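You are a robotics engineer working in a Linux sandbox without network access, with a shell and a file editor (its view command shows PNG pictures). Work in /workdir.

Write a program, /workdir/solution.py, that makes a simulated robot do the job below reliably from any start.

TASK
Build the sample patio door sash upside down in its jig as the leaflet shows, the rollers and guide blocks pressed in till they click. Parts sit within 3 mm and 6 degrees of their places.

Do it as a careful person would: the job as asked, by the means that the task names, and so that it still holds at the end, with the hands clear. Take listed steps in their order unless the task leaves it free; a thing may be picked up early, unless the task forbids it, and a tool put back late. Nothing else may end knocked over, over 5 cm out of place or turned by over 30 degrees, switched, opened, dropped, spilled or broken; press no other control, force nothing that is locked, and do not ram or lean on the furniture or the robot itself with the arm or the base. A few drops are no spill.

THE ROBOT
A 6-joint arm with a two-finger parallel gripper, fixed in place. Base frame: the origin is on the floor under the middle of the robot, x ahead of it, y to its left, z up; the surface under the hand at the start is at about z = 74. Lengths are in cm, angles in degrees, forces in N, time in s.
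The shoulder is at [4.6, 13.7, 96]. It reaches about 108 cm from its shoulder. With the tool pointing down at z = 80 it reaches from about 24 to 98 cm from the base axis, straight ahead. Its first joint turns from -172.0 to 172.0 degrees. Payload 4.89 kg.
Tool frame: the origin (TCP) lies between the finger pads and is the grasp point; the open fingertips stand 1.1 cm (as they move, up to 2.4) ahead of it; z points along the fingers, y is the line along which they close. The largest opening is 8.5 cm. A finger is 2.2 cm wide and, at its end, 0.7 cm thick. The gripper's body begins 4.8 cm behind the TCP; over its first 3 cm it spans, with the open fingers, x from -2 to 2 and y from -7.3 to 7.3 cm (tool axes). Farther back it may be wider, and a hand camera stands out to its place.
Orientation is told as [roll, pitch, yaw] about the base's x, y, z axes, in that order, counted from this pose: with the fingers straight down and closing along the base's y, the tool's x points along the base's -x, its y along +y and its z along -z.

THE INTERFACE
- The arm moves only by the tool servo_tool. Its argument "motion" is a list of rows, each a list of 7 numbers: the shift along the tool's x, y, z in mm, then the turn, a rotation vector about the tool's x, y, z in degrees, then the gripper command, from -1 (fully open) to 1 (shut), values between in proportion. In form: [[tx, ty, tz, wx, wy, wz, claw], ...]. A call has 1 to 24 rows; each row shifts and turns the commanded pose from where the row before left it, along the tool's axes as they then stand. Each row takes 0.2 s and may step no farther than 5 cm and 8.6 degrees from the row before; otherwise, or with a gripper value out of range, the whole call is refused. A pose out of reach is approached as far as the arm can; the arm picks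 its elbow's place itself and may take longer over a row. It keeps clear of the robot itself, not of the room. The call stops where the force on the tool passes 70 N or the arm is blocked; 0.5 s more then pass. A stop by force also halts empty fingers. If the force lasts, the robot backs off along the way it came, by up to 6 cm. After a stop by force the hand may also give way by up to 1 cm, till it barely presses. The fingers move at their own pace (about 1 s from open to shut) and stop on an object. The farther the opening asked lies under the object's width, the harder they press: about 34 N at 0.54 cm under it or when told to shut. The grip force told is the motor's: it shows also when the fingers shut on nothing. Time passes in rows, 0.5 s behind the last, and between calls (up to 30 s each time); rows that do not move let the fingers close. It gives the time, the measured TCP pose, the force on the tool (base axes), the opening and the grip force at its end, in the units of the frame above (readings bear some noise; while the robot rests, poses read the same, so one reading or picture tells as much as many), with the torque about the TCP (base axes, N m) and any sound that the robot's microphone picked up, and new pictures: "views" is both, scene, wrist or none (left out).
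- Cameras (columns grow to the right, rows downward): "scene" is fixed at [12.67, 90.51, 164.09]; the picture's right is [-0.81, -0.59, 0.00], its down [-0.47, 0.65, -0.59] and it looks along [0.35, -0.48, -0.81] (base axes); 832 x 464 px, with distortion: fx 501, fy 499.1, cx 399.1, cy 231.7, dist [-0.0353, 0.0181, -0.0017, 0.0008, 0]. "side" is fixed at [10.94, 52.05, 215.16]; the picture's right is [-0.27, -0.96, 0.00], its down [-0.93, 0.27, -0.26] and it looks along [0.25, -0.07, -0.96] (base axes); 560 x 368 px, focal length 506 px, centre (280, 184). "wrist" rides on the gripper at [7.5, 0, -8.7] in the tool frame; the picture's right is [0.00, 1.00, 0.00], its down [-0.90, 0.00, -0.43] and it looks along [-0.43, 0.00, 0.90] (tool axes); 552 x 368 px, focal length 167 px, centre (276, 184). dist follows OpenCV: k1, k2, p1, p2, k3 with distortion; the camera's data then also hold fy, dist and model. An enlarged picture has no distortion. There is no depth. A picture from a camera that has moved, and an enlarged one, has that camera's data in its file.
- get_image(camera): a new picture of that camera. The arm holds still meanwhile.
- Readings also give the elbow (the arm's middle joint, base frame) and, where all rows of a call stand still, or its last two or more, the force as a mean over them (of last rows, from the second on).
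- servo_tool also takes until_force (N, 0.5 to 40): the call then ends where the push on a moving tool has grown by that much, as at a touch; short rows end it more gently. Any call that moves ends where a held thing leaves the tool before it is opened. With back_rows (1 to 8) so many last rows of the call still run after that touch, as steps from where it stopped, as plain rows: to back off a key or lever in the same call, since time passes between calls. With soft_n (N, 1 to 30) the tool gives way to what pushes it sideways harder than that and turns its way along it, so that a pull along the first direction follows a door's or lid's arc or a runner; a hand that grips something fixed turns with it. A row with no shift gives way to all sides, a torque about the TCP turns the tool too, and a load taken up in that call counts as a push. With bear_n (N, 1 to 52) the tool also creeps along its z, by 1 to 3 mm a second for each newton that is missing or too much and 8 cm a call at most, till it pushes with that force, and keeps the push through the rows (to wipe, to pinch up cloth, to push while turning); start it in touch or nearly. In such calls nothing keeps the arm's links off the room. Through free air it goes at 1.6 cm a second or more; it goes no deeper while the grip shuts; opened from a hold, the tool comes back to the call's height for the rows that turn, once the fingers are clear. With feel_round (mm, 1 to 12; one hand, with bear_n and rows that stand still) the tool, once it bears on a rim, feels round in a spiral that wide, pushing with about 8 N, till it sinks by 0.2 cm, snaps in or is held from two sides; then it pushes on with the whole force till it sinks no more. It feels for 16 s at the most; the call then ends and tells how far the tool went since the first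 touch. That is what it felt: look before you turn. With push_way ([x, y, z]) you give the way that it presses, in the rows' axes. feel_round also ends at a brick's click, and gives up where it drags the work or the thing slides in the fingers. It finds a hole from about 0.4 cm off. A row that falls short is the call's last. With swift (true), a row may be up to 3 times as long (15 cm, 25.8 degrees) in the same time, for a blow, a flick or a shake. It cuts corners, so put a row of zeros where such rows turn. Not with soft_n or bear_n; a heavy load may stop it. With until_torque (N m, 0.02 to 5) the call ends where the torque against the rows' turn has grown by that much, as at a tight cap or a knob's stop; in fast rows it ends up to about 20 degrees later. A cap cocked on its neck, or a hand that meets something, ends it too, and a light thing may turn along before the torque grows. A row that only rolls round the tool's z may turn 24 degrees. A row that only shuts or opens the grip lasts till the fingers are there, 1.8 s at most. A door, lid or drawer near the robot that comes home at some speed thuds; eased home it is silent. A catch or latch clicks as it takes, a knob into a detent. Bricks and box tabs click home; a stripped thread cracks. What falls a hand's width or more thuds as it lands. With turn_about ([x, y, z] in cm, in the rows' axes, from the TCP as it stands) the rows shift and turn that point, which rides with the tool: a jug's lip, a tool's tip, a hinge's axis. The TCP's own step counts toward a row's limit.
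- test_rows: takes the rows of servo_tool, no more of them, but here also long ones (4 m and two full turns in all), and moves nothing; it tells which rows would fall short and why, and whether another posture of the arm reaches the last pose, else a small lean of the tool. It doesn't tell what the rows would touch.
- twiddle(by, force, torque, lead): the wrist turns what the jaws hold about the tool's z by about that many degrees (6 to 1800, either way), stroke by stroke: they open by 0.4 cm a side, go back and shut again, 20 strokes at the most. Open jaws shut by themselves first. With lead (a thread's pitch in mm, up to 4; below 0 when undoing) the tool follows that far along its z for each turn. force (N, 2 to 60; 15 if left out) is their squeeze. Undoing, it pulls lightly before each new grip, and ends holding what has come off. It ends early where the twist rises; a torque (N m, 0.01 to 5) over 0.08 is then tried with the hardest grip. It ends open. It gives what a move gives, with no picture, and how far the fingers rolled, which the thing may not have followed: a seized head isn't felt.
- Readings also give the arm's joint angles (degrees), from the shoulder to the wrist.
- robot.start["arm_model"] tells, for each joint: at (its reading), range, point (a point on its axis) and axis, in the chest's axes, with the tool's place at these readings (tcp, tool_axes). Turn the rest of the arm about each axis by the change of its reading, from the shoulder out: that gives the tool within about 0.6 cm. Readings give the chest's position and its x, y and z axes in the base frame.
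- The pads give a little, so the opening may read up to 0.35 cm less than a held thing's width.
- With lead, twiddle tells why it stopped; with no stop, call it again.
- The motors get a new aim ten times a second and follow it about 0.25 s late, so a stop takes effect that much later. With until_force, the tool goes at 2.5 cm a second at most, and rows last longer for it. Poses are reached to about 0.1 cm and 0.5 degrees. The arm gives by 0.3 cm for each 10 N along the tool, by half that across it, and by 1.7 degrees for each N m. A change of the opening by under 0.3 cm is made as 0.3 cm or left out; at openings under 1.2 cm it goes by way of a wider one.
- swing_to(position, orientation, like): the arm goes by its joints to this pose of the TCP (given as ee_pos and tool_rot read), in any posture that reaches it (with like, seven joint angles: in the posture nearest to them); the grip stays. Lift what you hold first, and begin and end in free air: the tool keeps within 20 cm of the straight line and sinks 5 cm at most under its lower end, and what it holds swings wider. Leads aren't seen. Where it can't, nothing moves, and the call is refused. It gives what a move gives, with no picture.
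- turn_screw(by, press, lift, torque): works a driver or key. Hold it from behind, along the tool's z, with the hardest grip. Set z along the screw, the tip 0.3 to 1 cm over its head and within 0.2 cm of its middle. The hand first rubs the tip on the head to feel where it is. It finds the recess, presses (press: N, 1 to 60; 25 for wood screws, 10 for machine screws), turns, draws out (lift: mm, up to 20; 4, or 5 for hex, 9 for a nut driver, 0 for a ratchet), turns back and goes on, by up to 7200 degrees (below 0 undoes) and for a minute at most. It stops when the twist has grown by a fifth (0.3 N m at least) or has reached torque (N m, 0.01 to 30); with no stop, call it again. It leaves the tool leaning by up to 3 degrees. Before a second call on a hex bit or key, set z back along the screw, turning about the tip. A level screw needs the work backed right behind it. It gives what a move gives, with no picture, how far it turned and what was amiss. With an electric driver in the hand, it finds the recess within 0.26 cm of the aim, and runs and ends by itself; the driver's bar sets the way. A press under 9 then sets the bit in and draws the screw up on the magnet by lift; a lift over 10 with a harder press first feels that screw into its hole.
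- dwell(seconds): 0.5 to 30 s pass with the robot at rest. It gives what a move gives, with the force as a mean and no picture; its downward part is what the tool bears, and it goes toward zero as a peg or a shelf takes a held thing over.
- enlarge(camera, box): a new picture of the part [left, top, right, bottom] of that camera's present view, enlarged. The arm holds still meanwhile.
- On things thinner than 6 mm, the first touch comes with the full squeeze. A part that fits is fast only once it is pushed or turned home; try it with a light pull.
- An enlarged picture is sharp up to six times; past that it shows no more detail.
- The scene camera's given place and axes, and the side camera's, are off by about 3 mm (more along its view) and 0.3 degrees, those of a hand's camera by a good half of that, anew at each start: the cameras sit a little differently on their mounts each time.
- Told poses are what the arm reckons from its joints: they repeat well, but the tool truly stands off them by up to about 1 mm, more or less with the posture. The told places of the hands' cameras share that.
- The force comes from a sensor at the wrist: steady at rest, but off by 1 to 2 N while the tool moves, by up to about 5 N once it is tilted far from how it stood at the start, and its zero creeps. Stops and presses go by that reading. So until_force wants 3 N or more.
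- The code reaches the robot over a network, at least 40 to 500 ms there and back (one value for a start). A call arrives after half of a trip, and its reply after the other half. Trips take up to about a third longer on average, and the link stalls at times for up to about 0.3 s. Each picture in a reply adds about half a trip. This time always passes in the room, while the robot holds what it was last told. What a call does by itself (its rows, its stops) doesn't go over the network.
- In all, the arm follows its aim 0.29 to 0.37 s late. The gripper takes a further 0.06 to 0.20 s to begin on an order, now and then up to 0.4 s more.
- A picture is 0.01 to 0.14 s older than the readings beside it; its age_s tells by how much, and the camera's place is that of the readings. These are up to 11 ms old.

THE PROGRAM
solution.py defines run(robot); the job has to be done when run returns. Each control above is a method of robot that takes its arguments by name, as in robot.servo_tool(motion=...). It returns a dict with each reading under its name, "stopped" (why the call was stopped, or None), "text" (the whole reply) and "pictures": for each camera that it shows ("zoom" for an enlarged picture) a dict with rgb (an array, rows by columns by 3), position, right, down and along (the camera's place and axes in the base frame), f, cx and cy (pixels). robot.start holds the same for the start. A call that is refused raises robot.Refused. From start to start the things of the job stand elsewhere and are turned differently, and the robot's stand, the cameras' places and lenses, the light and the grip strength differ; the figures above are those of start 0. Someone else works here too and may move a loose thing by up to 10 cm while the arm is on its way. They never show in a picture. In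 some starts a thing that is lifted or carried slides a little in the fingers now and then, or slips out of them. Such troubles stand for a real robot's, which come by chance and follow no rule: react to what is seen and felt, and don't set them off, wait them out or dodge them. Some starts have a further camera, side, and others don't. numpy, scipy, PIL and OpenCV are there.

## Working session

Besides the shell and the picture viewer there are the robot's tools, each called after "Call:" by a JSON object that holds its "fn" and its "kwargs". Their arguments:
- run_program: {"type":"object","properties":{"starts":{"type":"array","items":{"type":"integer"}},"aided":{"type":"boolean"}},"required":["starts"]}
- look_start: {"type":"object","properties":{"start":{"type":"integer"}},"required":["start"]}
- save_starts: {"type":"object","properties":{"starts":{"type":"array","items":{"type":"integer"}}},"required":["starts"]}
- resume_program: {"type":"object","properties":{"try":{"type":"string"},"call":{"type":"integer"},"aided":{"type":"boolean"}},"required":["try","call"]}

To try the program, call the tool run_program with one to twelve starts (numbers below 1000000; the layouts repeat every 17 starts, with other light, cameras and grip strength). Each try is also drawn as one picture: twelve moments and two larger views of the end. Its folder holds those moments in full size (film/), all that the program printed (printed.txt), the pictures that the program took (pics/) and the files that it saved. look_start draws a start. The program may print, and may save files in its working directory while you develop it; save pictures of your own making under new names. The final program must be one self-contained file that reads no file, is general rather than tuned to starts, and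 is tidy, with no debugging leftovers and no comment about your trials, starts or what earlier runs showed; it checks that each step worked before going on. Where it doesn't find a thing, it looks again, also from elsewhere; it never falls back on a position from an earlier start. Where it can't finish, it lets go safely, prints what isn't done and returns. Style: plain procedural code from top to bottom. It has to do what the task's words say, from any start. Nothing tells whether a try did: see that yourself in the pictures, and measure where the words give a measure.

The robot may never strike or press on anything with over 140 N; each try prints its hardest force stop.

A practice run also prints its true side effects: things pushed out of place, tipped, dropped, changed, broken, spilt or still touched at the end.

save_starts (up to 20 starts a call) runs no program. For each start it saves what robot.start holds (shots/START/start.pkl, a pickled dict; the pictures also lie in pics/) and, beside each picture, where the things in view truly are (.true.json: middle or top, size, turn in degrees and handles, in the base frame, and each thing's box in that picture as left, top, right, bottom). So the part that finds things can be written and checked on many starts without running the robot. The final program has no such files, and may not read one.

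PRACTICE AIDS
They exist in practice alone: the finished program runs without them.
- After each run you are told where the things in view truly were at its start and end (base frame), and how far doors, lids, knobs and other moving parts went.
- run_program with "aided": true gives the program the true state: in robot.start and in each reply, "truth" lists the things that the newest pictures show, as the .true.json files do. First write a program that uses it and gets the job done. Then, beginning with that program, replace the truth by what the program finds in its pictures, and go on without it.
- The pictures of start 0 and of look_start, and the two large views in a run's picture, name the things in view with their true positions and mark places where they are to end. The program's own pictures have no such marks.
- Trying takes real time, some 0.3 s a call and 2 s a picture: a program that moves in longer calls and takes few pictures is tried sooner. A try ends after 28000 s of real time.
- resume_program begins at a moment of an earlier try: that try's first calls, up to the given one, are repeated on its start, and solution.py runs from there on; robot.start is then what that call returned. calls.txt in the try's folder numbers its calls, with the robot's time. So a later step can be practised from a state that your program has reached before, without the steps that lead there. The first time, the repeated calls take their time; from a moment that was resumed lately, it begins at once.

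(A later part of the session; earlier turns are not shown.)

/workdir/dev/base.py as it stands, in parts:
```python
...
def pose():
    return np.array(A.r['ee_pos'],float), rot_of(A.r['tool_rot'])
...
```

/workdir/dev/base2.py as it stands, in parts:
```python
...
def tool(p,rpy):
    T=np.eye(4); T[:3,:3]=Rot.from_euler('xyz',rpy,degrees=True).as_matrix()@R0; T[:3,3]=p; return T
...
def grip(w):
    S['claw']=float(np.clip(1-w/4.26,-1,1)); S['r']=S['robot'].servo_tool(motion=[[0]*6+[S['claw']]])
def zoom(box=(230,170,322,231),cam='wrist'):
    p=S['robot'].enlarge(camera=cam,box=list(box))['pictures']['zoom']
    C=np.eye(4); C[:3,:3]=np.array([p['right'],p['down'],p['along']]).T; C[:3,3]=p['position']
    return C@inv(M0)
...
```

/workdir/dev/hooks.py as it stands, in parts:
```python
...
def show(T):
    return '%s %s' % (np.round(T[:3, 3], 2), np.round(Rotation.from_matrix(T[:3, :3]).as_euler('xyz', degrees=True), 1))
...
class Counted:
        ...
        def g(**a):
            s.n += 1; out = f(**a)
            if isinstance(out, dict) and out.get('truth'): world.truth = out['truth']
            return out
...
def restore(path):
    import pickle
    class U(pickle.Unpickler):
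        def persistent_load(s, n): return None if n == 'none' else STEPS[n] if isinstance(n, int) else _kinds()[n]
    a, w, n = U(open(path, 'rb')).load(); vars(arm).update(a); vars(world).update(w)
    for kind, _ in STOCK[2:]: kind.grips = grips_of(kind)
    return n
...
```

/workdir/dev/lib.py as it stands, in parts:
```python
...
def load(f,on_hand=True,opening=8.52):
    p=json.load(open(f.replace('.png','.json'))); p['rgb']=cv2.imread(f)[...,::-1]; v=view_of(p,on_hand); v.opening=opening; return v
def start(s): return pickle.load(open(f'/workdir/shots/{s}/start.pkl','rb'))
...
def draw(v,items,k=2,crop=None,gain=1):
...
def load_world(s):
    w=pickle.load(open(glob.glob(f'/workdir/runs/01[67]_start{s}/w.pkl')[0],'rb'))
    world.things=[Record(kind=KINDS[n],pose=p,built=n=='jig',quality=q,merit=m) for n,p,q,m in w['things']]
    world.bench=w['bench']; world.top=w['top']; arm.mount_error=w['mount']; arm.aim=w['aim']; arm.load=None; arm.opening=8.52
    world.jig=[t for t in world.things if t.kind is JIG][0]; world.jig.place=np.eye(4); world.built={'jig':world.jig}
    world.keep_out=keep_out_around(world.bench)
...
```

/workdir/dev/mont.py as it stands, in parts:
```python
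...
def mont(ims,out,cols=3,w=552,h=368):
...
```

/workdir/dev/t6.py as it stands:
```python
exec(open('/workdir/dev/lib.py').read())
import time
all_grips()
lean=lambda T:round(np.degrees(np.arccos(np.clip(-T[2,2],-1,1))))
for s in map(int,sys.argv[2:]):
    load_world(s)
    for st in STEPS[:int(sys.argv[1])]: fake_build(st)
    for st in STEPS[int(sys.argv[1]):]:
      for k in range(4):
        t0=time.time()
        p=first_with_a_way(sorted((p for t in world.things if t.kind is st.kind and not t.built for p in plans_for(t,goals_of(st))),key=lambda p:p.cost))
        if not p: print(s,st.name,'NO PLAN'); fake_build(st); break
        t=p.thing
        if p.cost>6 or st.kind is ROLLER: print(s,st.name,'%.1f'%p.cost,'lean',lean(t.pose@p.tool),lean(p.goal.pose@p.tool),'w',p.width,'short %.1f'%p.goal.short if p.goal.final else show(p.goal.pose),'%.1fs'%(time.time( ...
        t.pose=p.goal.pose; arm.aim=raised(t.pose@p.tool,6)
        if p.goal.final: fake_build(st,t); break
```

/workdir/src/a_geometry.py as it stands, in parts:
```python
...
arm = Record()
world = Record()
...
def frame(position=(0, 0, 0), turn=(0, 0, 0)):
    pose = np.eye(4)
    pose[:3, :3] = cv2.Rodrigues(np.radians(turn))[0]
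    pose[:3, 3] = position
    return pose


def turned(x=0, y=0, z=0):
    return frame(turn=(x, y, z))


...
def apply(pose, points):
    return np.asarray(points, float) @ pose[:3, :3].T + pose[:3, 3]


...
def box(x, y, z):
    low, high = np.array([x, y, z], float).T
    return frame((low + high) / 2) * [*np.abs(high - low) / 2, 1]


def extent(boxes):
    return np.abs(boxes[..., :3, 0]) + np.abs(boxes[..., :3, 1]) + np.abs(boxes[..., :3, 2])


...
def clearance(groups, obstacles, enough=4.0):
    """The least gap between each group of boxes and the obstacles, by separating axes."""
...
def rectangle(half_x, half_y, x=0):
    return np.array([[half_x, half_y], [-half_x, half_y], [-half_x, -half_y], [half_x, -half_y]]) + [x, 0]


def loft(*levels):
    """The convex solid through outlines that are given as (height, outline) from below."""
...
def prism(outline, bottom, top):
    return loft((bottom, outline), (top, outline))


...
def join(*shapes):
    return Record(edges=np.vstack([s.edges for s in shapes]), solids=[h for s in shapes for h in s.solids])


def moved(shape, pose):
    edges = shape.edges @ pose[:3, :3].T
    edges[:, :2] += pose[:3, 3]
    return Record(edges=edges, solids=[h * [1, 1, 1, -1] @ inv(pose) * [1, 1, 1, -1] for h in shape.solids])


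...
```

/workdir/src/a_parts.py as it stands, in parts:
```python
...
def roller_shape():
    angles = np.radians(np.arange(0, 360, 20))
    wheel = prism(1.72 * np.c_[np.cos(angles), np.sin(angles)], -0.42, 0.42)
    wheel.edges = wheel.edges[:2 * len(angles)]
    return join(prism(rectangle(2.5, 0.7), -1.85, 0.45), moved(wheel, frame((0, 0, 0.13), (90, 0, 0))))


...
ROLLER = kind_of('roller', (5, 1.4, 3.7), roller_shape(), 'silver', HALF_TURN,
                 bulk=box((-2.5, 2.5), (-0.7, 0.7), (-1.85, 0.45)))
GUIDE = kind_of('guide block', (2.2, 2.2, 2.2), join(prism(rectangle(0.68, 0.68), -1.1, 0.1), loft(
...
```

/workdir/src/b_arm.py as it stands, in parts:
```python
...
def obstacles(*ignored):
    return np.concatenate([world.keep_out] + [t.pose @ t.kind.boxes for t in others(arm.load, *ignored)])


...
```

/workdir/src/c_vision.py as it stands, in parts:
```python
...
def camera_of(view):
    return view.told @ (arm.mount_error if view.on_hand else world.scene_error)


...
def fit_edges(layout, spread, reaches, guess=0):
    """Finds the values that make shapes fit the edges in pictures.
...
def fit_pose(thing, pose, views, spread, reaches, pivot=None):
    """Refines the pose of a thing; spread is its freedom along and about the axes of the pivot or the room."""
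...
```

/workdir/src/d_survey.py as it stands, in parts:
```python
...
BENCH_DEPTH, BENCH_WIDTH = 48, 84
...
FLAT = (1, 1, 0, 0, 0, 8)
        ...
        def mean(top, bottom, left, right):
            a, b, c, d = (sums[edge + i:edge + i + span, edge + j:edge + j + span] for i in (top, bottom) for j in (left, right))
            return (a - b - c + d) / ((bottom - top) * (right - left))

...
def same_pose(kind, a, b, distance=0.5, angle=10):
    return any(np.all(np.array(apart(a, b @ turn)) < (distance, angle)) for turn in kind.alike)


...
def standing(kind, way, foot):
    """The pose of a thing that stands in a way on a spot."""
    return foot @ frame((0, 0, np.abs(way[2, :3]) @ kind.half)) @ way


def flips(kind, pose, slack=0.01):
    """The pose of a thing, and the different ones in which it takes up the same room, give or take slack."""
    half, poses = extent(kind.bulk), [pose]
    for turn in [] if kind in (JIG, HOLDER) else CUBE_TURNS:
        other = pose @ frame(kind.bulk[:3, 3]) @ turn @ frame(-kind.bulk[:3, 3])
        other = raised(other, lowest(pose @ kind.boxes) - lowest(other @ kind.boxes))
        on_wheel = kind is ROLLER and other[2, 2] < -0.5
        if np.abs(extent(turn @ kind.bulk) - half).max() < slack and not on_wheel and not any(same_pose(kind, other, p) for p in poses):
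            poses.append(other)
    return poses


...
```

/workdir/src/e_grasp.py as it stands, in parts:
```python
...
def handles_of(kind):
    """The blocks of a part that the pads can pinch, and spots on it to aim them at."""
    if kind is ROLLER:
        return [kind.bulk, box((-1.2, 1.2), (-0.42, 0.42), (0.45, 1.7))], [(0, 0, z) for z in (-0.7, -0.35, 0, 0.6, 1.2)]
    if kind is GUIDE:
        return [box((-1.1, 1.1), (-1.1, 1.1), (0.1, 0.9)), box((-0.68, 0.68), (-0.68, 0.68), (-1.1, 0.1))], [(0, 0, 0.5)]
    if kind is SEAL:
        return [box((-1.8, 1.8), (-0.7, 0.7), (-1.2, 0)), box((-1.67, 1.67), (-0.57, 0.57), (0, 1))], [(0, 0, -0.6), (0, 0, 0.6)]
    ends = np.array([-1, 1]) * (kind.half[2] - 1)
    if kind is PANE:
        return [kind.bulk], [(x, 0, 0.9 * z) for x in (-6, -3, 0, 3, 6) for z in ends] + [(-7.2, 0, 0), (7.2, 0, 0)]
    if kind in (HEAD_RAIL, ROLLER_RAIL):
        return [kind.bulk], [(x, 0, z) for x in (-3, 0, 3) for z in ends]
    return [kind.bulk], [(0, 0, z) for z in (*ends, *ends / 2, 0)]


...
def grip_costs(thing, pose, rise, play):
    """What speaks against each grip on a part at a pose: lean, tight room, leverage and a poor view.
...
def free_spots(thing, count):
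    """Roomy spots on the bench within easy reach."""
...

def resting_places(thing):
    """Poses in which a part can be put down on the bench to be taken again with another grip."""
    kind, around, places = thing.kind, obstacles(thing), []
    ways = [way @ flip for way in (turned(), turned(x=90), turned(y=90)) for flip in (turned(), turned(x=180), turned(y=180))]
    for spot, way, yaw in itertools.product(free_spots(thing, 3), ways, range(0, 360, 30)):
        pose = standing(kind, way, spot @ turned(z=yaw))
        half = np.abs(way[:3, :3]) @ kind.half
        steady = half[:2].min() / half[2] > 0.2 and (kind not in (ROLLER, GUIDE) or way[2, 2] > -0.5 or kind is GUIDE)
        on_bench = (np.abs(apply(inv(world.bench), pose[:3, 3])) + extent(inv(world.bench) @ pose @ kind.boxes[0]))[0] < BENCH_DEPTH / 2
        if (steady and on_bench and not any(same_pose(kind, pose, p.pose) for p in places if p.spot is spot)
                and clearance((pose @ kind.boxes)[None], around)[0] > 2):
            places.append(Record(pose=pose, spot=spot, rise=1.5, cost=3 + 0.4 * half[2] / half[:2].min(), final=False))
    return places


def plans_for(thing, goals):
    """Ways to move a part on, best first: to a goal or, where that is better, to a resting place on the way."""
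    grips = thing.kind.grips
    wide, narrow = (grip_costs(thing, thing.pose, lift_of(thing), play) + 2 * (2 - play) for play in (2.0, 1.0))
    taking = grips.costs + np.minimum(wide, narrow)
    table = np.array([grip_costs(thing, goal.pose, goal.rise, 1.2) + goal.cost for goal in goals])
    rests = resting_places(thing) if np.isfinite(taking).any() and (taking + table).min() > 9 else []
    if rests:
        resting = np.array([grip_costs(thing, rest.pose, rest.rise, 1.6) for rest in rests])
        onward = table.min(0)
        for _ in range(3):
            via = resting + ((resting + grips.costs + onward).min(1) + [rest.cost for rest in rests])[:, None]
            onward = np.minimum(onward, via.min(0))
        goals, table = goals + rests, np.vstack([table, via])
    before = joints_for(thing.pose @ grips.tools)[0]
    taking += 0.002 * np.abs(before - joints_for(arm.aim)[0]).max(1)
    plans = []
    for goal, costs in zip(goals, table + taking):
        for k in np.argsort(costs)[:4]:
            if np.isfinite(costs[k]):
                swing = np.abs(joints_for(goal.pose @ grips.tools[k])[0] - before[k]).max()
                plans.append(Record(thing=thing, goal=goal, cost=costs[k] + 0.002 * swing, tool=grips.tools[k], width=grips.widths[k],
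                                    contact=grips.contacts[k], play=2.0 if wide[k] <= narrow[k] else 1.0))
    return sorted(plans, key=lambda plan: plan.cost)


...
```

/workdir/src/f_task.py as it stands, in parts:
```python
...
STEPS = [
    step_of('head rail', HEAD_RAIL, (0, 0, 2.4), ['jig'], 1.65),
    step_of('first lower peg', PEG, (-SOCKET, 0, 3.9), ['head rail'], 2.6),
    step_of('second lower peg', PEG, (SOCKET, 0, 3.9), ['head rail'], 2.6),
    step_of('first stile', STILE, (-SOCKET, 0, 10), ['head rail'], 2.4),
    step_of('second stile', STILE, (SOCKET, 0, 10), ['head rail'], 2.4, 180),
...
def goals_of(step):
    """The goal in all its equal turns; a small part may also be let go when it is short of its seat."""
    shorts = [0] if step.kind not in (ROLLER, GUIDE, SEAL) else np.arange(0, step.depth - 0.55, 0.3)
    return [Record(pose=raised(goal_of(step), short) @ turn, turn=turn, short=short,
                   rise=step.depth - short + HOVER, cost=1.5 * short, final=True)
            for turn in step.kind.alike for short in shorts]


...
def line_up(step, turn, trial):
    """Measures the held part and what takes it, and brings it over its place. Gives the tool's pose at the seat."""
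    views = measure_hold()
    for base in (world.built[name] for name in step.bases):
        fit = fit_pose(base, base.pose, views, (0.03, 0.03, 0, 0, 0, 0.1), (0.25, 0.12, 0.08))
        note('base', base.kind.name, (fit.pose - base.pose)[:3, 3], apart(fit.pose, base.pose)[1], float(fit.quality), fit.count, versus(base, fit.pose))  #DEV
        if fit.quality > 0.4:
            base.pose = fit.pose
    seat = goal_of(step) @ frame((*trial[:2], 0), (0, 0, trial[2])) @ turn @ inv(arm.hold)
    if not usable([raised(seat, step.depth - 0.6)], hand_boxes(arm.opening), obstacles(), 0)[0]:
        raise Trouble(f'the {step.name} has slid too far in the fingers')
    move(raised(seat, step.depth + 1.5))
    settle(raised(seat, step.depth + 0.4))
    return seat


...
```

View /workdir/runs/024_start4/film.png

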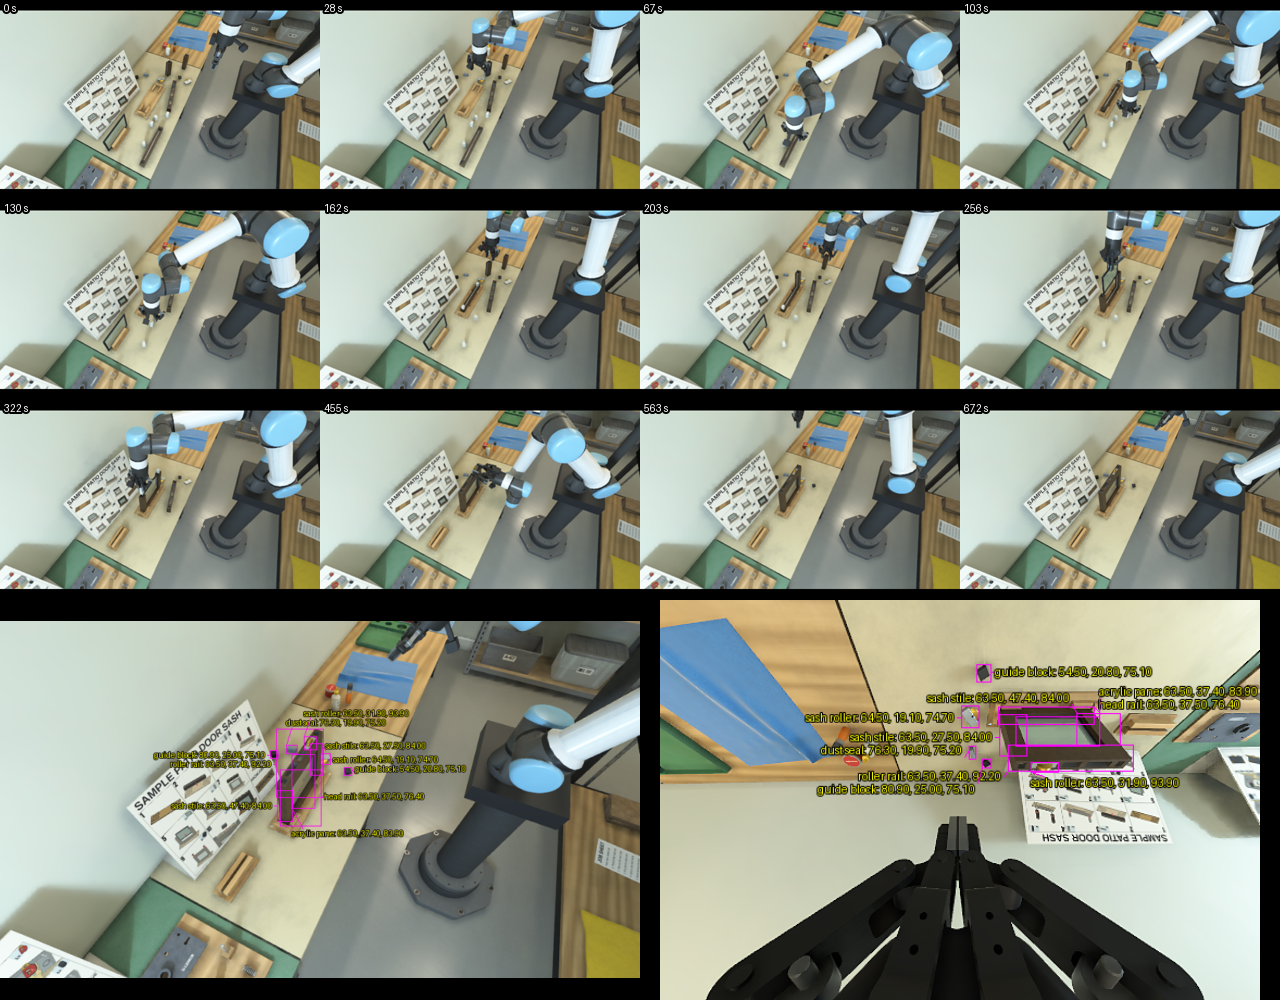

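```bash
cd /workdir && cat dev/mont.py; ls runs/024_start3/pics | grep png | awk -F_ '$1>206 && $1<264' | tr '\n' ' '; sed -n '207,222p' runs/024_start3/calls.txt | cut -c1-100
```

```text
import cv2,numpy as np,sys
def mont(ims,out,cols=3,w=552,h=368):
    T=[]
    for i in ims:
        if isinstance(i,str): i=cv2.imread(i)
        s=min(w/i.shape[1],h/i.shape[0])
        if abs(s-1)>1e-6: i=cv2.resize(i,None,fx=s,fy=s,interpolation=cv2.INTER_AREA if s<1 else cv2.INTER_CUBIC)
        c=np.zeros((h,w,3),np.uint8); c[:min(h,i.shape[0]),:min(w,i.shape[1])]=i[:h,:w]; T.append(c)
    while len(T)%cols: T.append(T[0]*0)
    cv2.imwrite(out,np.vstack([np.hstack(T[k:k+cols]) for k in range(0,len(T),cols)]))
if __name__=='__main__':
    mont(sys.argv[3:],sys.argv[1],int(sys.argv[2]))
212_zoom.png 221_zoom.png 225_zoom.png 233_zoom.png 242_zoom.png 247_zoom.png 255_zoom.png 263_zoom.png 207 381.1 s servo_tool
208 385.4 s servo_tool
209 386.7 s servo_tool
210 387.0 s enlarge
211 388.5 s servo_tool
212 390.8 s servo_tool
213 393.0 s servo_tool
214 394.2 s servo_tool
215 400.0 s servo_tool
216 403.3 s servo_tool
217 404.7 s servo_tool
218 404.8 s enlarge
219 407.0 s servo_tool
220 408.3 s servo_tool
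221 410.9 s servo_tool
222 412.5 s servo_tool
```

```bash
cd /workdir && cd runs/024_start3/pics && python3 /workdir/dev/mont.py /tmp/a.png 2 212_zoom.png 263_zoom.png 221_zoom.png 225_zoom.png 247_zoom.png 255_zoom.png; cat 221_zoom.json | tr -d '\n ' | cut -c1-600; ls | grep -c true
```

```text
{"position":[73.4,53.75,103.35],"right":[1.0,0.0056,0.0009],"down":[0.0036,-0.7516,0.6596],"along":[0.0043,-0.6596,-0.7516],"f":502.0,"cx":279.0,"cy":217.0,"age_s":0.022}
0
```

View /tmp/a.png

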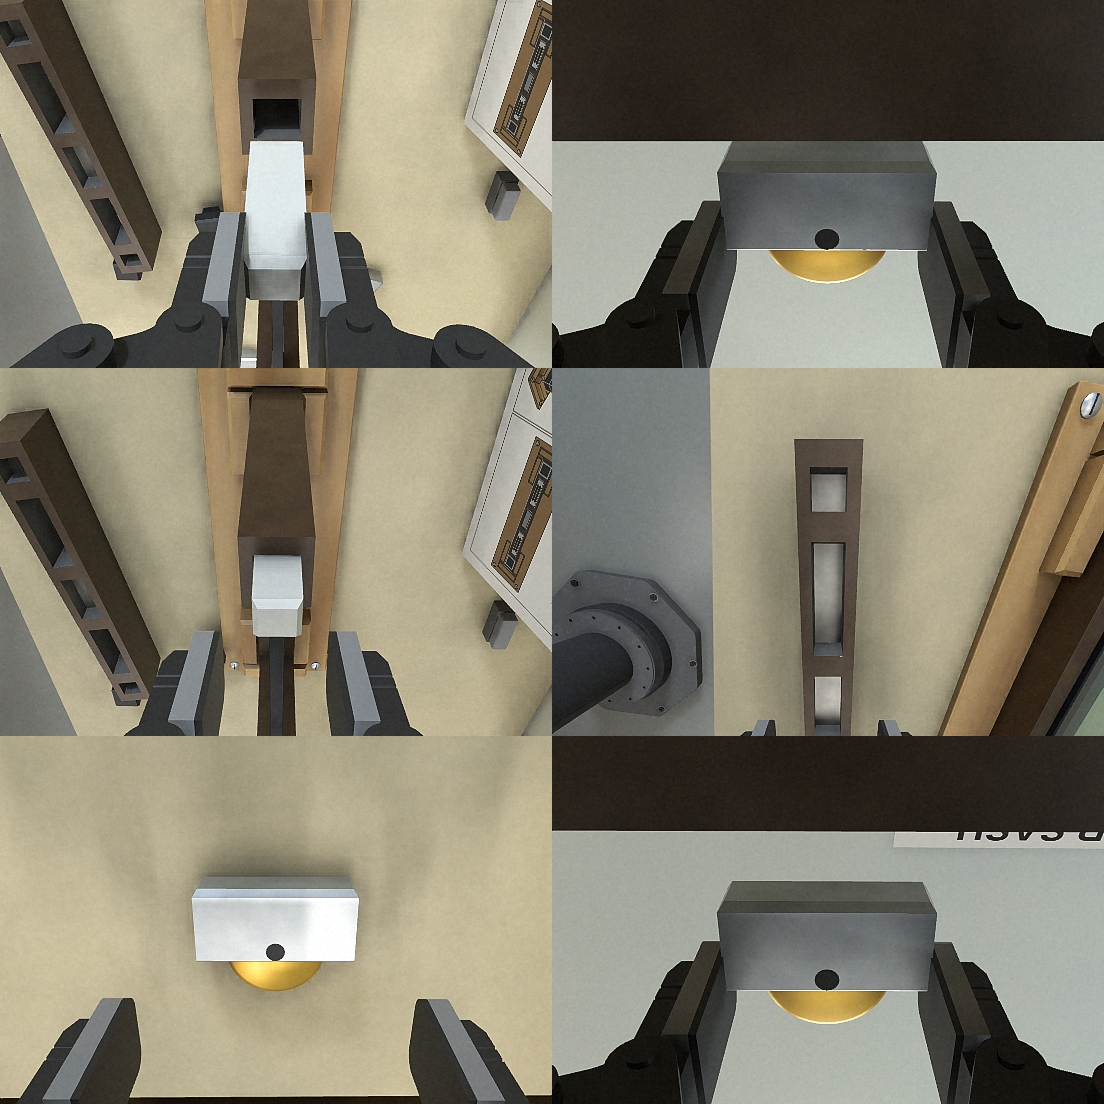

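```bash
cd /workdir && cat > /tmp/r.py <<'E'
exec(open('/workdir/dev/lib.py').read())
print([(j['range']) for j in start(0)['arm_model']['joints']] if 'joints' in start(0)['arm_model'] else start(0)['arm_model'])
restore('runs/024_start3/s_206.pkl')
R=[t for t in world.things if t.kind is ROLLER]
ims=[]
v=load('runs/024_start3/pics/247_zoom.png',opening=7.04)
fs=sorted(glob.glob('runs/024_start3/pics/*zoom.png'))
for f in fs:
    n=int(os.path.basename(f)[:3])
    if 246<n<330:
        u=load(f); print(n,np.round(u.tool[:3,3],1),round(u.focal[0]),end=' | ')
t=min(R,key=lambda t:t.pose[1,3])
fit=fit_pose(t,t.pose,[v],FLAT,(.5,.3,.15))
ims.append(draw(v,[(ROLLER.shape,fit.pose)],k=4,crop=15))
cv2.imwrite('/tmp/a.png',ims[0])
E
python3 /tmp/r.py
```

```text
{'at': [5.92, 8.27, 0.0, 93.03, 101.42, 90.17, 5.59], 'range': [[-170.0, 170.0], [-95.0, 112.0], [0.0, 0.0], [2.0, 164.0], [-66.0, 273.0], [-170.0, 170.0], [-175.0, 175.0]], 'point': [[6.0, 0.0, 0.0], [4.58, 13.73, 0.0], [4.58, 13.73, 0.0], [12.01, 1.33, 42.06], [50.24, 5.29, 34.38], [48.93, 17.92, 34.38], [58.91, 18.92, 24.4]], 'axis': [[0.0, 0.0, 1.0], [-0.1031, 0.9947, 0.0], [0.0, 0.0, 0.0], [-0.1031, 0.9947, 0.0], [0.1031, -0.9947, 0.0], [-0.9947, -0.1031, -0.0021], [0.0024, -0.0027, -1.0]], 'slides': [False, False, False, False, False, False, False], 'tcp': [58.94, 18.89, 10.19], 'tool_axes': [[-1.0, -0.0056, -0.0024], [-0.0056, 1.0, -0.0027], [0.0024, -0.0027, -1.0]]}
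247 [69.  -2.8 80.4] 501 | 255 [71.9 27.2 98.8] 502 | 263 [71.6 27.1 97.7] 501 | 270 [71.6 27.1 97.7] 501 | 277 [71.5 27.3 97.7] 501 | 283 [71.6 27.  97.7] 501 | 292 [63.9 27.1 94.7] 501 | 304 [80.4 12.3 80.6] 501 | 307 [ 61.5   5.9 111.3] 293 | 309 [ 84.8   4.3 106.1] 293 | 311 [ 82.6  25.8 106.3] 293 | 313 [ 61.5  29.2 111.3] 293 | 315 [ 61.5  52.4 111.2] 293 | 318 [ 76.5  43.6 107.5] 293 | 320 [ 72.   57.7 108.7] 293 | 322 [ 58.6  67.6 111.7] 293 | 327 [80.4 12.4 80.4] 501 | 
```

View /tmp/a.png

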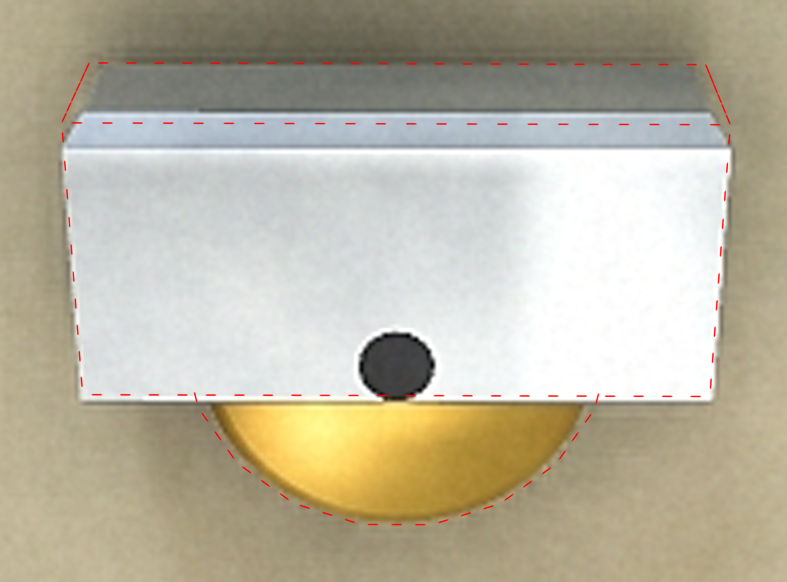

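```bash
cd /workdir && cat > /tmp/r.py <<'E'
exec(open('/workdir/dev/lib.py').read())
def shape_of(p):
    hx,hy,top,ch,ci,r,cz=p
    angles = np.radians(np.arange(0, 360, 15)); c=np.c_[np.cos(angles), np.sin(angles)]
    wheel=loft((-0.42,0.4*r*c),(0,r*c),(0.42,0.4*r*c))
    wheel.edges=wheel.edges[len(c):2*len(c)]; wheel.edges[:,2:]=[[0,0,.1],[0,0,-.1]]; wheel.solids[0][:,3]-=.02
    return join(loft((-1.85,rectangle(hx-ci,hy-ci)),(-1.85+ch,rectangle(hx,hy)),(top,rectangle(hx,hy))), moved(wheel, frame((0, 0, cz), (90, 0, 0))))
items=[]
for run,dump_,pics in (('024_start3','s_206',(247,304,327)),('024_start4','s_205',None)):
    restore(f'runs/{run}/{dump_}.pkl')
    R=[t for t in world.things if t.kind is ROLLER]
    for f in sorted(glob.glob(f'runs/{run}/pics/*zoom.png')):
        u=load(f,opening=7.04)
        for t in R:
            if norm(u.tool[:3,3]-t.pose[:3,3])<7 and u.focal[0]>400 and len(items)<40: items.append((u,camera_of(u),t.pose,f))
items=items[:3]+items[-2:]; print([i[3] for i in items])
p0=np.array([2.5,.7,.45,.22,.14,1.7,.15])
from scipy.optimize import minimize
def score(p):
    sh=shape_of(p); q=[]
    for u,cam,T,f in items:
        v,fits=fit_edges(lambda v:[(u,cam,sh,frame(T[:3,3]+[v[0],v[1],0],(0,0,v[2]))@frame(-T[:3,3])@T,[])],[1,1,8],(.3,.15,.08)); q.append(fits.mean())
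    return np.mean(q)
p=p0.copy(); print(score(p))
for rep in range(2):
  for k in range(7):
    ds=np.array([-.06,-.04,-.02,0,.02,.04,.06]); sc=[score(p+d*np.eye(7)[k]) for d in ds]; p[k]+=ds[np.argmax(sc)]
  print(p,max(sc))
E
python3 /tmp/r.py
```

```text
['runs/024_start3/pics/247_zoom.png', 'runs/024_start3/pics/304_zoom.png', 'runs/024_start3/pics/327_zoom.png', 'runs/024_start4/pics/246_zoom.png', 'runs/024_start4/pics/269_zoom.png']
0.6111823185196543
[2.52 0.72 0.51 0.24 0.16 1.76 0.21] 0.7512995350072954
[2.52 0.72 0.51 0.24 0.16 1.82 0.25] 0.7835208327030757
```

```bash
cd /workdir && python3 - <<'E'
s=open('/tmp/r.py').read()
s=s.replace("""    wheel=loft((-0.42,0.4*r*c),(0,r*c),(0.42,0.4*r*c))
    wheel.edges=wheel.edges[len(c):2*len(c)]; wheel.edges[:,2:]=[[0,0,.1],[0,0,-.1]]; wheel.solids[0][:,3]-=.02
""","""    wheel=prism(r*c,-cz,cz); wheel.edges=wheel.edges[:2*len(c)]; cz=.15
""").replace("[2.5,.7,.45,.22,.14,1.7,.15]","[2.5,.7,.45,.24,.16,1.7,.36]")
s+="""
ims=[]
for u,cam,T,f in items[1:5:3]:
    sh=shape_of(p); v,fits=fit_edges(lambda v:[(u,cam,sh,frame(T[:3,3]+[v[0],v[1],0],(0,0,v[2]))@frame(-T[:3,3])@T,[])],[1,1,8],(.3,.15,.08))
    arm.mount_error=inv(u.told)@cam
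    ims.append(draw(u,[(sh,frame(T[:3,3]+[v[0],v[1],0],(0,0,v[2]))@frame(-T[:3,3])@T)],k=3,crop=10))
mont(ims,'/tmp/a.png',2,520,400)
"""
open('/tmp/r.py','w').write(s)
E
python3 /tmp/r.py
```

```text
['runs/024_start3/pics/247_zoom.png', 'runs/024_start3/pics/304_zoom.png', 'runs/024_start3/pics/327_zoom.png', 'runs/024_start4/pics/246_zoom.png', 'runs/024_start4/pics/269_zoom.png']
0.6718611018819131
[2.52 0.72 0.51 0.22 0.16 1.7  0.36] 0.7947254573330681
[2.52 0.72 0.51 0.22 0.16 1.7  0.36] 0.7947254573330681
```

View /tmp/a.png

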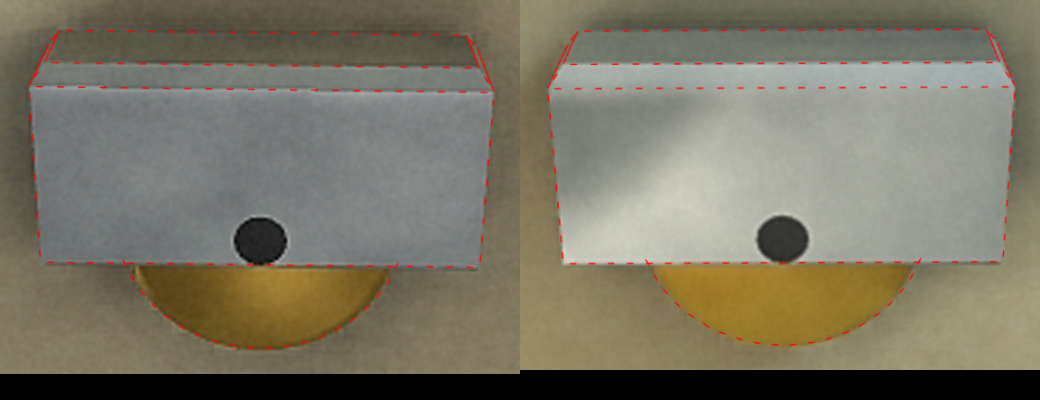

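```bash
cd /workdir && python3 - <<'E'
p='src/a_parts.py'; s=open(p).read()
s=s.replace("""    wheel = prism(1.72 * np.c_[np.cos(angles), np.sin(angles)], -0.42, 0.42)
    wheel.edges = wheel.edges[:2 * len(angles)]
    return join(prism(rectangle(2.5, 0.7), -1.85, 0.45), moved(wheel, frame((0, 0, 0.13), (90, 0, 0))))
""","""    wheel = prism(1.7 * np.c_[np.cos(angles), np.sin(angles)], -0.36, 0.36)
    wheel.edges = wheel.edges[:2 * len(angles)]
    body = loft((-1.85, rectangle(2.36, 0.56)), (-1.63, rectangle(2.51, 0.71)), (0.5, rectangle(2.51, 0.71)))
    return join(body, moved(wheel, frame((0, 0, 0.15), (90, 0, 0))))
""").replace("np.arange(0, 360, 20)","np.arange(0, 360, 15)").replace("(-1.85, 0.45)))","(-1.85, 0.5)))")
open(p,'w').write(s)
E
cat > /tmp/r.py <<'E'
exec(open('/workdir/dev/lib.py').read())
restore('runs/024_start4/s_273.pkl')
t=[t for t in world.things if t.kind is ROLLER and not t.built][0]
for u in world.things:
    if not u.built: print(u.kind.name,show(u.pose))
for play in (2,1):
    c=grip_costs(t,t.pose,1.5,play); print(np.isfinite(c).sum(), np.sort(c)[:4])
    for k in np.argsort(c)[:4]: print(show(t.pose@ROLLER.grips.tools[k]),ROLLER.grips.widths[k])
P=plans_for(t,goals_of(STEPS[10])); print(len(P)); 
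for p in P[:4]: print(p.cost,show(t.pose@p.tool),show(p.goal.pose@p.tool),p.goal.final)
E
python3 /tmp/r.py
```

```text
leaflet [75.81 53.99 74.  ] [ 0.   0.  -5.6]
pane holder [67.79 68.98 74.  ] [ 0.   0.  87.9]
guide block [80.93 25.05 75.1 ] [  0.    0.  131.2]
guide block [53.57 11.98 75.1 ] [  0.    0.  117.7]
roller [64.44 19.3  74.7 ] [-90.    0.   35.8]
dust seal [76.4  19.99 75.2 ] [ 0.   0.  15.5]
25 [0.79 1.04 1.04 1.14]
[64.41 19.35 76.73] [180.   15.  -54.2] 5.0
[64.76 18.86 76.73] [180.   15.  -54.2] 5.0
[64.81 18.8  77.02] [180.   15.  -54.2] 5.0
[64.79 18.82 76.78] [180.  -30.  125.8] 5.0
25 [0.79 1.04 1.04 1.14]
[64.41 19.35 76.73] [180.   15.  -54.2] 5.0
[64.76 18.86 76.73] [180.   15.  -54.2] 5.0
[64.81 18.8  77.02] [180.   15.  -54.2] 5.0
[64.79 18.82 76.78] [180.  -30.  125.8] 5.0
0
```

```bash
cd /workdir && cat > /tmp/r.py <<'E'
exec(open('/workdir/dev/lib.py').read())
restore('runs/024_start4/s_273.pkl')
t=[t for t in world.things if t.kind is ROLLER and not t.built][0]
G=ROLLER.grips
lean=lambda T:round(np.degrees(np.arccos(np.clip(-T[2,2],-1,1))))
goals=goals_of(STEPS[10])
table=np.array([grip_costs(t,g.pose,g.rise,1.2)+g.cost for g in goals])
on=table.min(0); print(np.isfinite(table).sum(1))
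for w in np.unique(G.widths): print(w,sorted({lean(G.tools[k]) for k in np.nonzero(np.isfinite(on)&(G.widths==w))[0]}))
rests=resting_places(t); print(len(rests),[s[:2,3] for s in free_spots(t,3)])
resting=np.array([grip_costs(t,r.pose,r.rise,1.6) for r in rests])
print(np.isfinite(resting).sum(1)); print((resting+on).min(1))
c=grip_costs(t,t.pose,1.5,2); print((resting+c).min(1))
E
python3 /tmp/r.py
```

```text
[ 20  50  54  80 155 254  20  50  54  80 155 254]
0.84 [0, 15, 30, 45]
1.4 [0, 15, 30, 45]
2.4 [0, 15, 30]
5.0 [0, 15, 30, 45, 60, 75, 90]
90 [array([68.,  7.]), array([52., 65.]), array([52., 21.])]
[212 376 367 221 368 372  53  58  63  27  66  49  42  46  49  18  66  61 104 273 252 210 222 259  95 261 253 224 230 276 446 372 389 449 362 405  50  59  60  76  68  68  68  48  36  68  50  50 343
 292 292 321 222 316 317 272 272 295 232 338 426 425 478 452 453 492  78  78  78  55  59  68  77  78  74  30  33  50 233 192 320 416 416 392 206 186 296 422 422 408]
[ 0.35  0.35  0.35  0.35  0.35  0.35  9.77  9.77  9.77  9.77  9.77  9.77  9.77  9.77  9.77   inf  9.77  9.77   inf   inf   inf   inf   inf  6.27   inf  7.41   inf   inf   inf   inf  0.35  0.35  0.35
  0.35  0.35  0.35  9.77  9.77  9.77  9.77  9.77  9.77  9.77  9.77  9.77  9.77  9.77  9.77   inf   inf   inf   inf   inf  6.12  6.12  6.27  6.27  6.12   inf   inf  0.35  0.35  0.35  0.35  0.35  0.35
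  9.77  9.77  9.77  9.77  9.77  9.77  9.77  9.77  9.77   inf  9.77  9.77   inf   inf   inf  6.12  6.12  6.12  6.27   inf  6.27  6.27  6.27 10.73]
[inf inf inf inf inf inf inf inf inf inf inf inf inf inf inf inf inf inf inf inf inf inf inf inf inf inf inf inf inf inf inf inf inf inf inf inf inf inf inf inf inf inf inf inf inf inf inf inf inf
 inf inf inf inf inf inf inf inf inf inf inf inf inf inf inf inf inf inf inf inf inf inf inf inf inf inf inf inf inf inf inf inf inf inf inf inf inf inf inf inf inf]
```

```bash
cd /workdir && python3 - <<'E'
p='src/e_grasp.py'; s=open(p).read()
a=s.index("def resting_places"); b=s.index("def plans_for")
s=s[:a]+'''def resting_places(thing):
    """Poses in which a part can be put down on the bench to be taken again with another grip."""
    kind, around, places = thing.kind, obstacles(thing), []
    ways = [turned(x=90 * k) for k in range(4)] + [turned(y=90), turned(y=-90)]
    for spot, way, yaw in itertools.product(free_spots(thing, 3), ways, range(0, 360, 30)):
        pose = standing(kind, way, spot @ turned(z=yaw))
        half = np.abs(way[:3, :3]) @ kind.half
        steady = half[:2].min() / half[2] > 0.2 and not on_wheel(kind, pose)
        on_bench = (np.abs(apply(inv(world.bench), pose[:3, 3])) + extent(inv(world.bench) @ pose @ kind.boxes[0]))[0] < BENCH_DEPTH / 2
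        if steady and on_bench and clearance((pose @ kind.boxes)[None], around)[0] > 2:
            places.append(Record(pose=pose, rise=1.5, cost=3 + 0.4 * half[2] / half[:2].min(), final=False))
    return places


'''+s[b:]
s=s.replace("box((-1.2, 1.2), (-0.42, 0.42), (0.45, 1.7))","box((-1.2, 1.2), (-0.42, 0.42), (0.5, 1.7))")
open(p,'w').write(s)
p='src/d_survey.py'; s=open(p).read()
s=s.replace("""        on_wheel = kind is ROLLER and other[2, 2] < -0.5
        if np.abs(extent(turn @ kind.bulk) - half).max() < slack and not on_wheel and not any(same_pose(kind, other, p) for p in poses):
""","""        fills = np.abs(extent(turn @ kind.bulk) - half).max() < slack
        if fills and not on_wheel(kind, other) and not any(same_pose(kind, other, p) for p in poses):
""").replace("def flips(",'''def on_wheel(kind, pose):
    return kind is ROLLER and pose[2, 2] < -0.5


def flips(''')
open(p,'w').write(s)
p='src/f_task.py'; s=open(p).read()
s=s.replace("""        if fit.quality > 0.4:
            base.pose = fit.pose""","""        if fit.quality > 0.4 and camera_of(views[0])[2, 2] < -0.5:
            base.pose = fit.pose""")
open(p,'w').write(s)
E
(OMP_NUM_THREADS=1 python3 dev/t6.py 0 0 1 2 3 4 5 6 7 8 > /tmp/p1.txt 2>&1 &) ; OMP_NUM_THREADS=1 timeout 570 python3 dev/t6.py 0 9 10 11 12 13 14 15 16 > /tmp/p2.txt 2>&1; sleep 5; cat /tmp/p1.txt /tmp/p2.txt | sed -e 's/  */ /g' | cut -c1-110
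```

```text
9 first roller 13.5 lean 0 90 w 5.0 short 1.2 15.9s
9 second roller 18.9 lean 0 0 w 5.0 [51. 64. 74.65] [-90. 0. 60.] 8.8s
9 second roller 13.4 lean 0 90 w 5.0 short 1.2 6.7s
10 first roller 13.1 lean 0 90 w 5.0 short 1.2 16.1s
10 second roller 13.4 lean 0 90 w 5.0 short 1.2 10.5s
10 dust seal NO PLAN
11 second stile NO PLAN
11 second upper peg NO PLAN
11 first roller 15.2 lean 0 90 w 5.0 short 1.2 24.1s
11 second roller 21.1 lean 0 0 w 5.0 [84. 20. 74.66] [90. 0. 90.] 12.4s
11 second roller 13.0 lean 0 90 w 5.0 short 1.2 11.5s
12 first roller 13.1 lean 0 90 w 5.0 short 1.2 21.3s
12 second roller 13.3 lean 0 90 w 5.0 short 1.2 11.7s
13 pane 7.0 lean 45 45 w 0.6 short 0.0 0.2s
13 first roller 13.1 lean 0 90 w 5.0 short 1.2 21.3s
13 second roller 15.4 lean 0 90 w 5.0 short 1.2 11.7s
14 first roller 13.1 lean 0 90 w 5.0 short 1.2 14.6s
14 second roller 13.2 lean 0 90 w 5.0 short 1.2 7.8s
14 second guide block 6.9 lean 15 15 w 2.2 short 0.6 0.3s
15 first roller 13.2 lean 0 90 w 5.0 short 1.2 12.4s
15 second roller 14.8 lean 45 45 w 5.0 [65. 27. 75.86] [0. 0. 0.] 6.2s
15 second roller 2.2 lean 0 0 w 0.84 short 0.0 0.4s
15 dust seal 11.9 lean 30 30 w 3.34 [85. 5. 75.21] [ 0. 0. -30.] 2.9s
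16 first roller 13.1 lean 0 90 w 5.0 short 1.2 12.6s
16 second roller 13.3 lean 0 90 w 5.0 short 1.2 6.0s
```

```bash
cd /workdir && sleep 45; cat /tmp/p1.txt | sed -e 's/  */ /g' | cut -c1-110; cat > /tmp/r.py <<'E'
exec(open('/workdir/dev/lib.py').read())
for s in (10,11,0):
    load_world(s); print(s,'bench',show(world.bench))
    print('; '.join('%s %s'%(t.kind.name,np.round(t.pose[:2,3],0)) for t in world.things))
E
python3 /tmp/r.py
```

```text
0 first roller 13.1 lean 0 90 w 5.0 short 1.2 8.6s
0 second roller NO PLAN
1 head rail 9.8 lean 15 15 w 2.6 short 0.0 0.3s
1 first roller 13.1 lean 0 90 w 5.0 short 1.2 13.2s
1 second roller 13.2 lean 0 90 w 5.0 short 1.2 6.5s
1 dust seal 14.7 lean 30 30 w 3.34 [74. 30. 75.19] [ 0. 0. 120.] 3.1s
2 first roller 15.5 lean 45 45 w 5.0 [51. 61. 75.77] [ 0. 0. 120.] 22.6s
2 first roller 2.1 lean 0 0 w 0.84 short 0.0 12.2s
2 second roller 13.1 lean 0 90 w 5.0 short 1.2 10.8s
3 first roller 13.1 lean 0 90 w 5.0 short 1.2 19.3s
3 second roller 13.4 lean 0 90 w 5.0 short 1.2 10.0s
3 second guide block 7.5 lean 30 30 w 2.2 short 0.6 0.5s
4 first roller 13.1 lean 0 90 w 5.0 short 1.2 21.1s
4 second roller 19.5 lean 0 0 w 5.0 [68. 7. 74.71] [-90. 0. 30.] 10.9s
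4 second roller 13.4 lean 0 90 w 5.0 short 1.2 11.1s
5 first roller 13.1 lean 0 90 w 5.0 short 1.2 19.8s
5 second roller 14.0 lean 0 90 w 5.0 short 1.2 10.4s
5 dust seal NO PLAN
6 first roller 13.1 lean 0 90 w 5.0 short 1.2 13.7s
6 second roller 17.5 lean 30 60 w 5.0 [46. 31. 75.84] [ 0. 0. -150.] 6.9s
6 second roller 2.1 lean 0 0 w 0.84 short 0.0 0.4s
7 first roller 14.8 lean 45 45 w 5.0 [52. 61. 75.8] [ 0. 0. -30.] 12.5s
7 first roller 2.1 lean 0 0 w 0.84 short 0.0 6.7s
7 second roller 13.3 lean 0 90 w 5.0 short 1.2 6.3s
8 first upper peg NO PLAN
8 second upper peg NO PLAN
8 first roller 13.3 lean 0 90 w 5.0 short 1.2 12.3s
8 second roller 14.3 lean 0 90 w 5.0 short 1.2 7.7s
10 bench [71.   38.   73.95] [0. 0. 0.]
leaflet [82. 58.]; jig [68. 38.]; roller rail [52. 40.]; head rail [52. 65.]; stile [59. 39.]; pane [75. 63.]; stile [62. -3.]; pane holder [75. 63.]; corner peg [62. 63.]; guide block [63.  9.]; corner peg [61. 55.]; guide block [78. 22.]; dust seal [77. 36.]; corner peg [58. 68.]; roller [59. 19.]; corner peg [68. 20.]; roller [70. 13.]
11 bench [71.   43.   73.96] [0. 0. 0.]
leaflet [82. 64.]; jig [68. 43.]; roller rail [56. 45.]; head rail [54. 71.]; stile [62.  7.]; stile [91. 34.]; pane [63. 68.]; pane holder [64. 68.]; roller [81. 37.]; guide block [62. 20.]; corner peg [49. 59.]; corner peg [77. 56.]; guide block [73. 15.]; corner peg [72. 81.]; corner peg [67. 80.]; dust seal [56. 11.]; roller [71. 21.]
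0 bench [62.   43.   73.98] [0. 0. 0.]
leaflet [70. 62.]; jig [59. 43.]; stile [63. 19.]; head rail [46. 70.]; roller rail [43. 39.]; stile [68. 34.]; pane [57. 67.]; pane holder [58. 67.]; guide block [64. 25.]; guide block [49. 15.]; corner peg [51. 72.]; corner peg [50. 54.]; roller [49. 22.]; corner peg [65. 81.]; corner peg [41. 57.]; dust seal [43.  4.]; roller [78. 36.]
```

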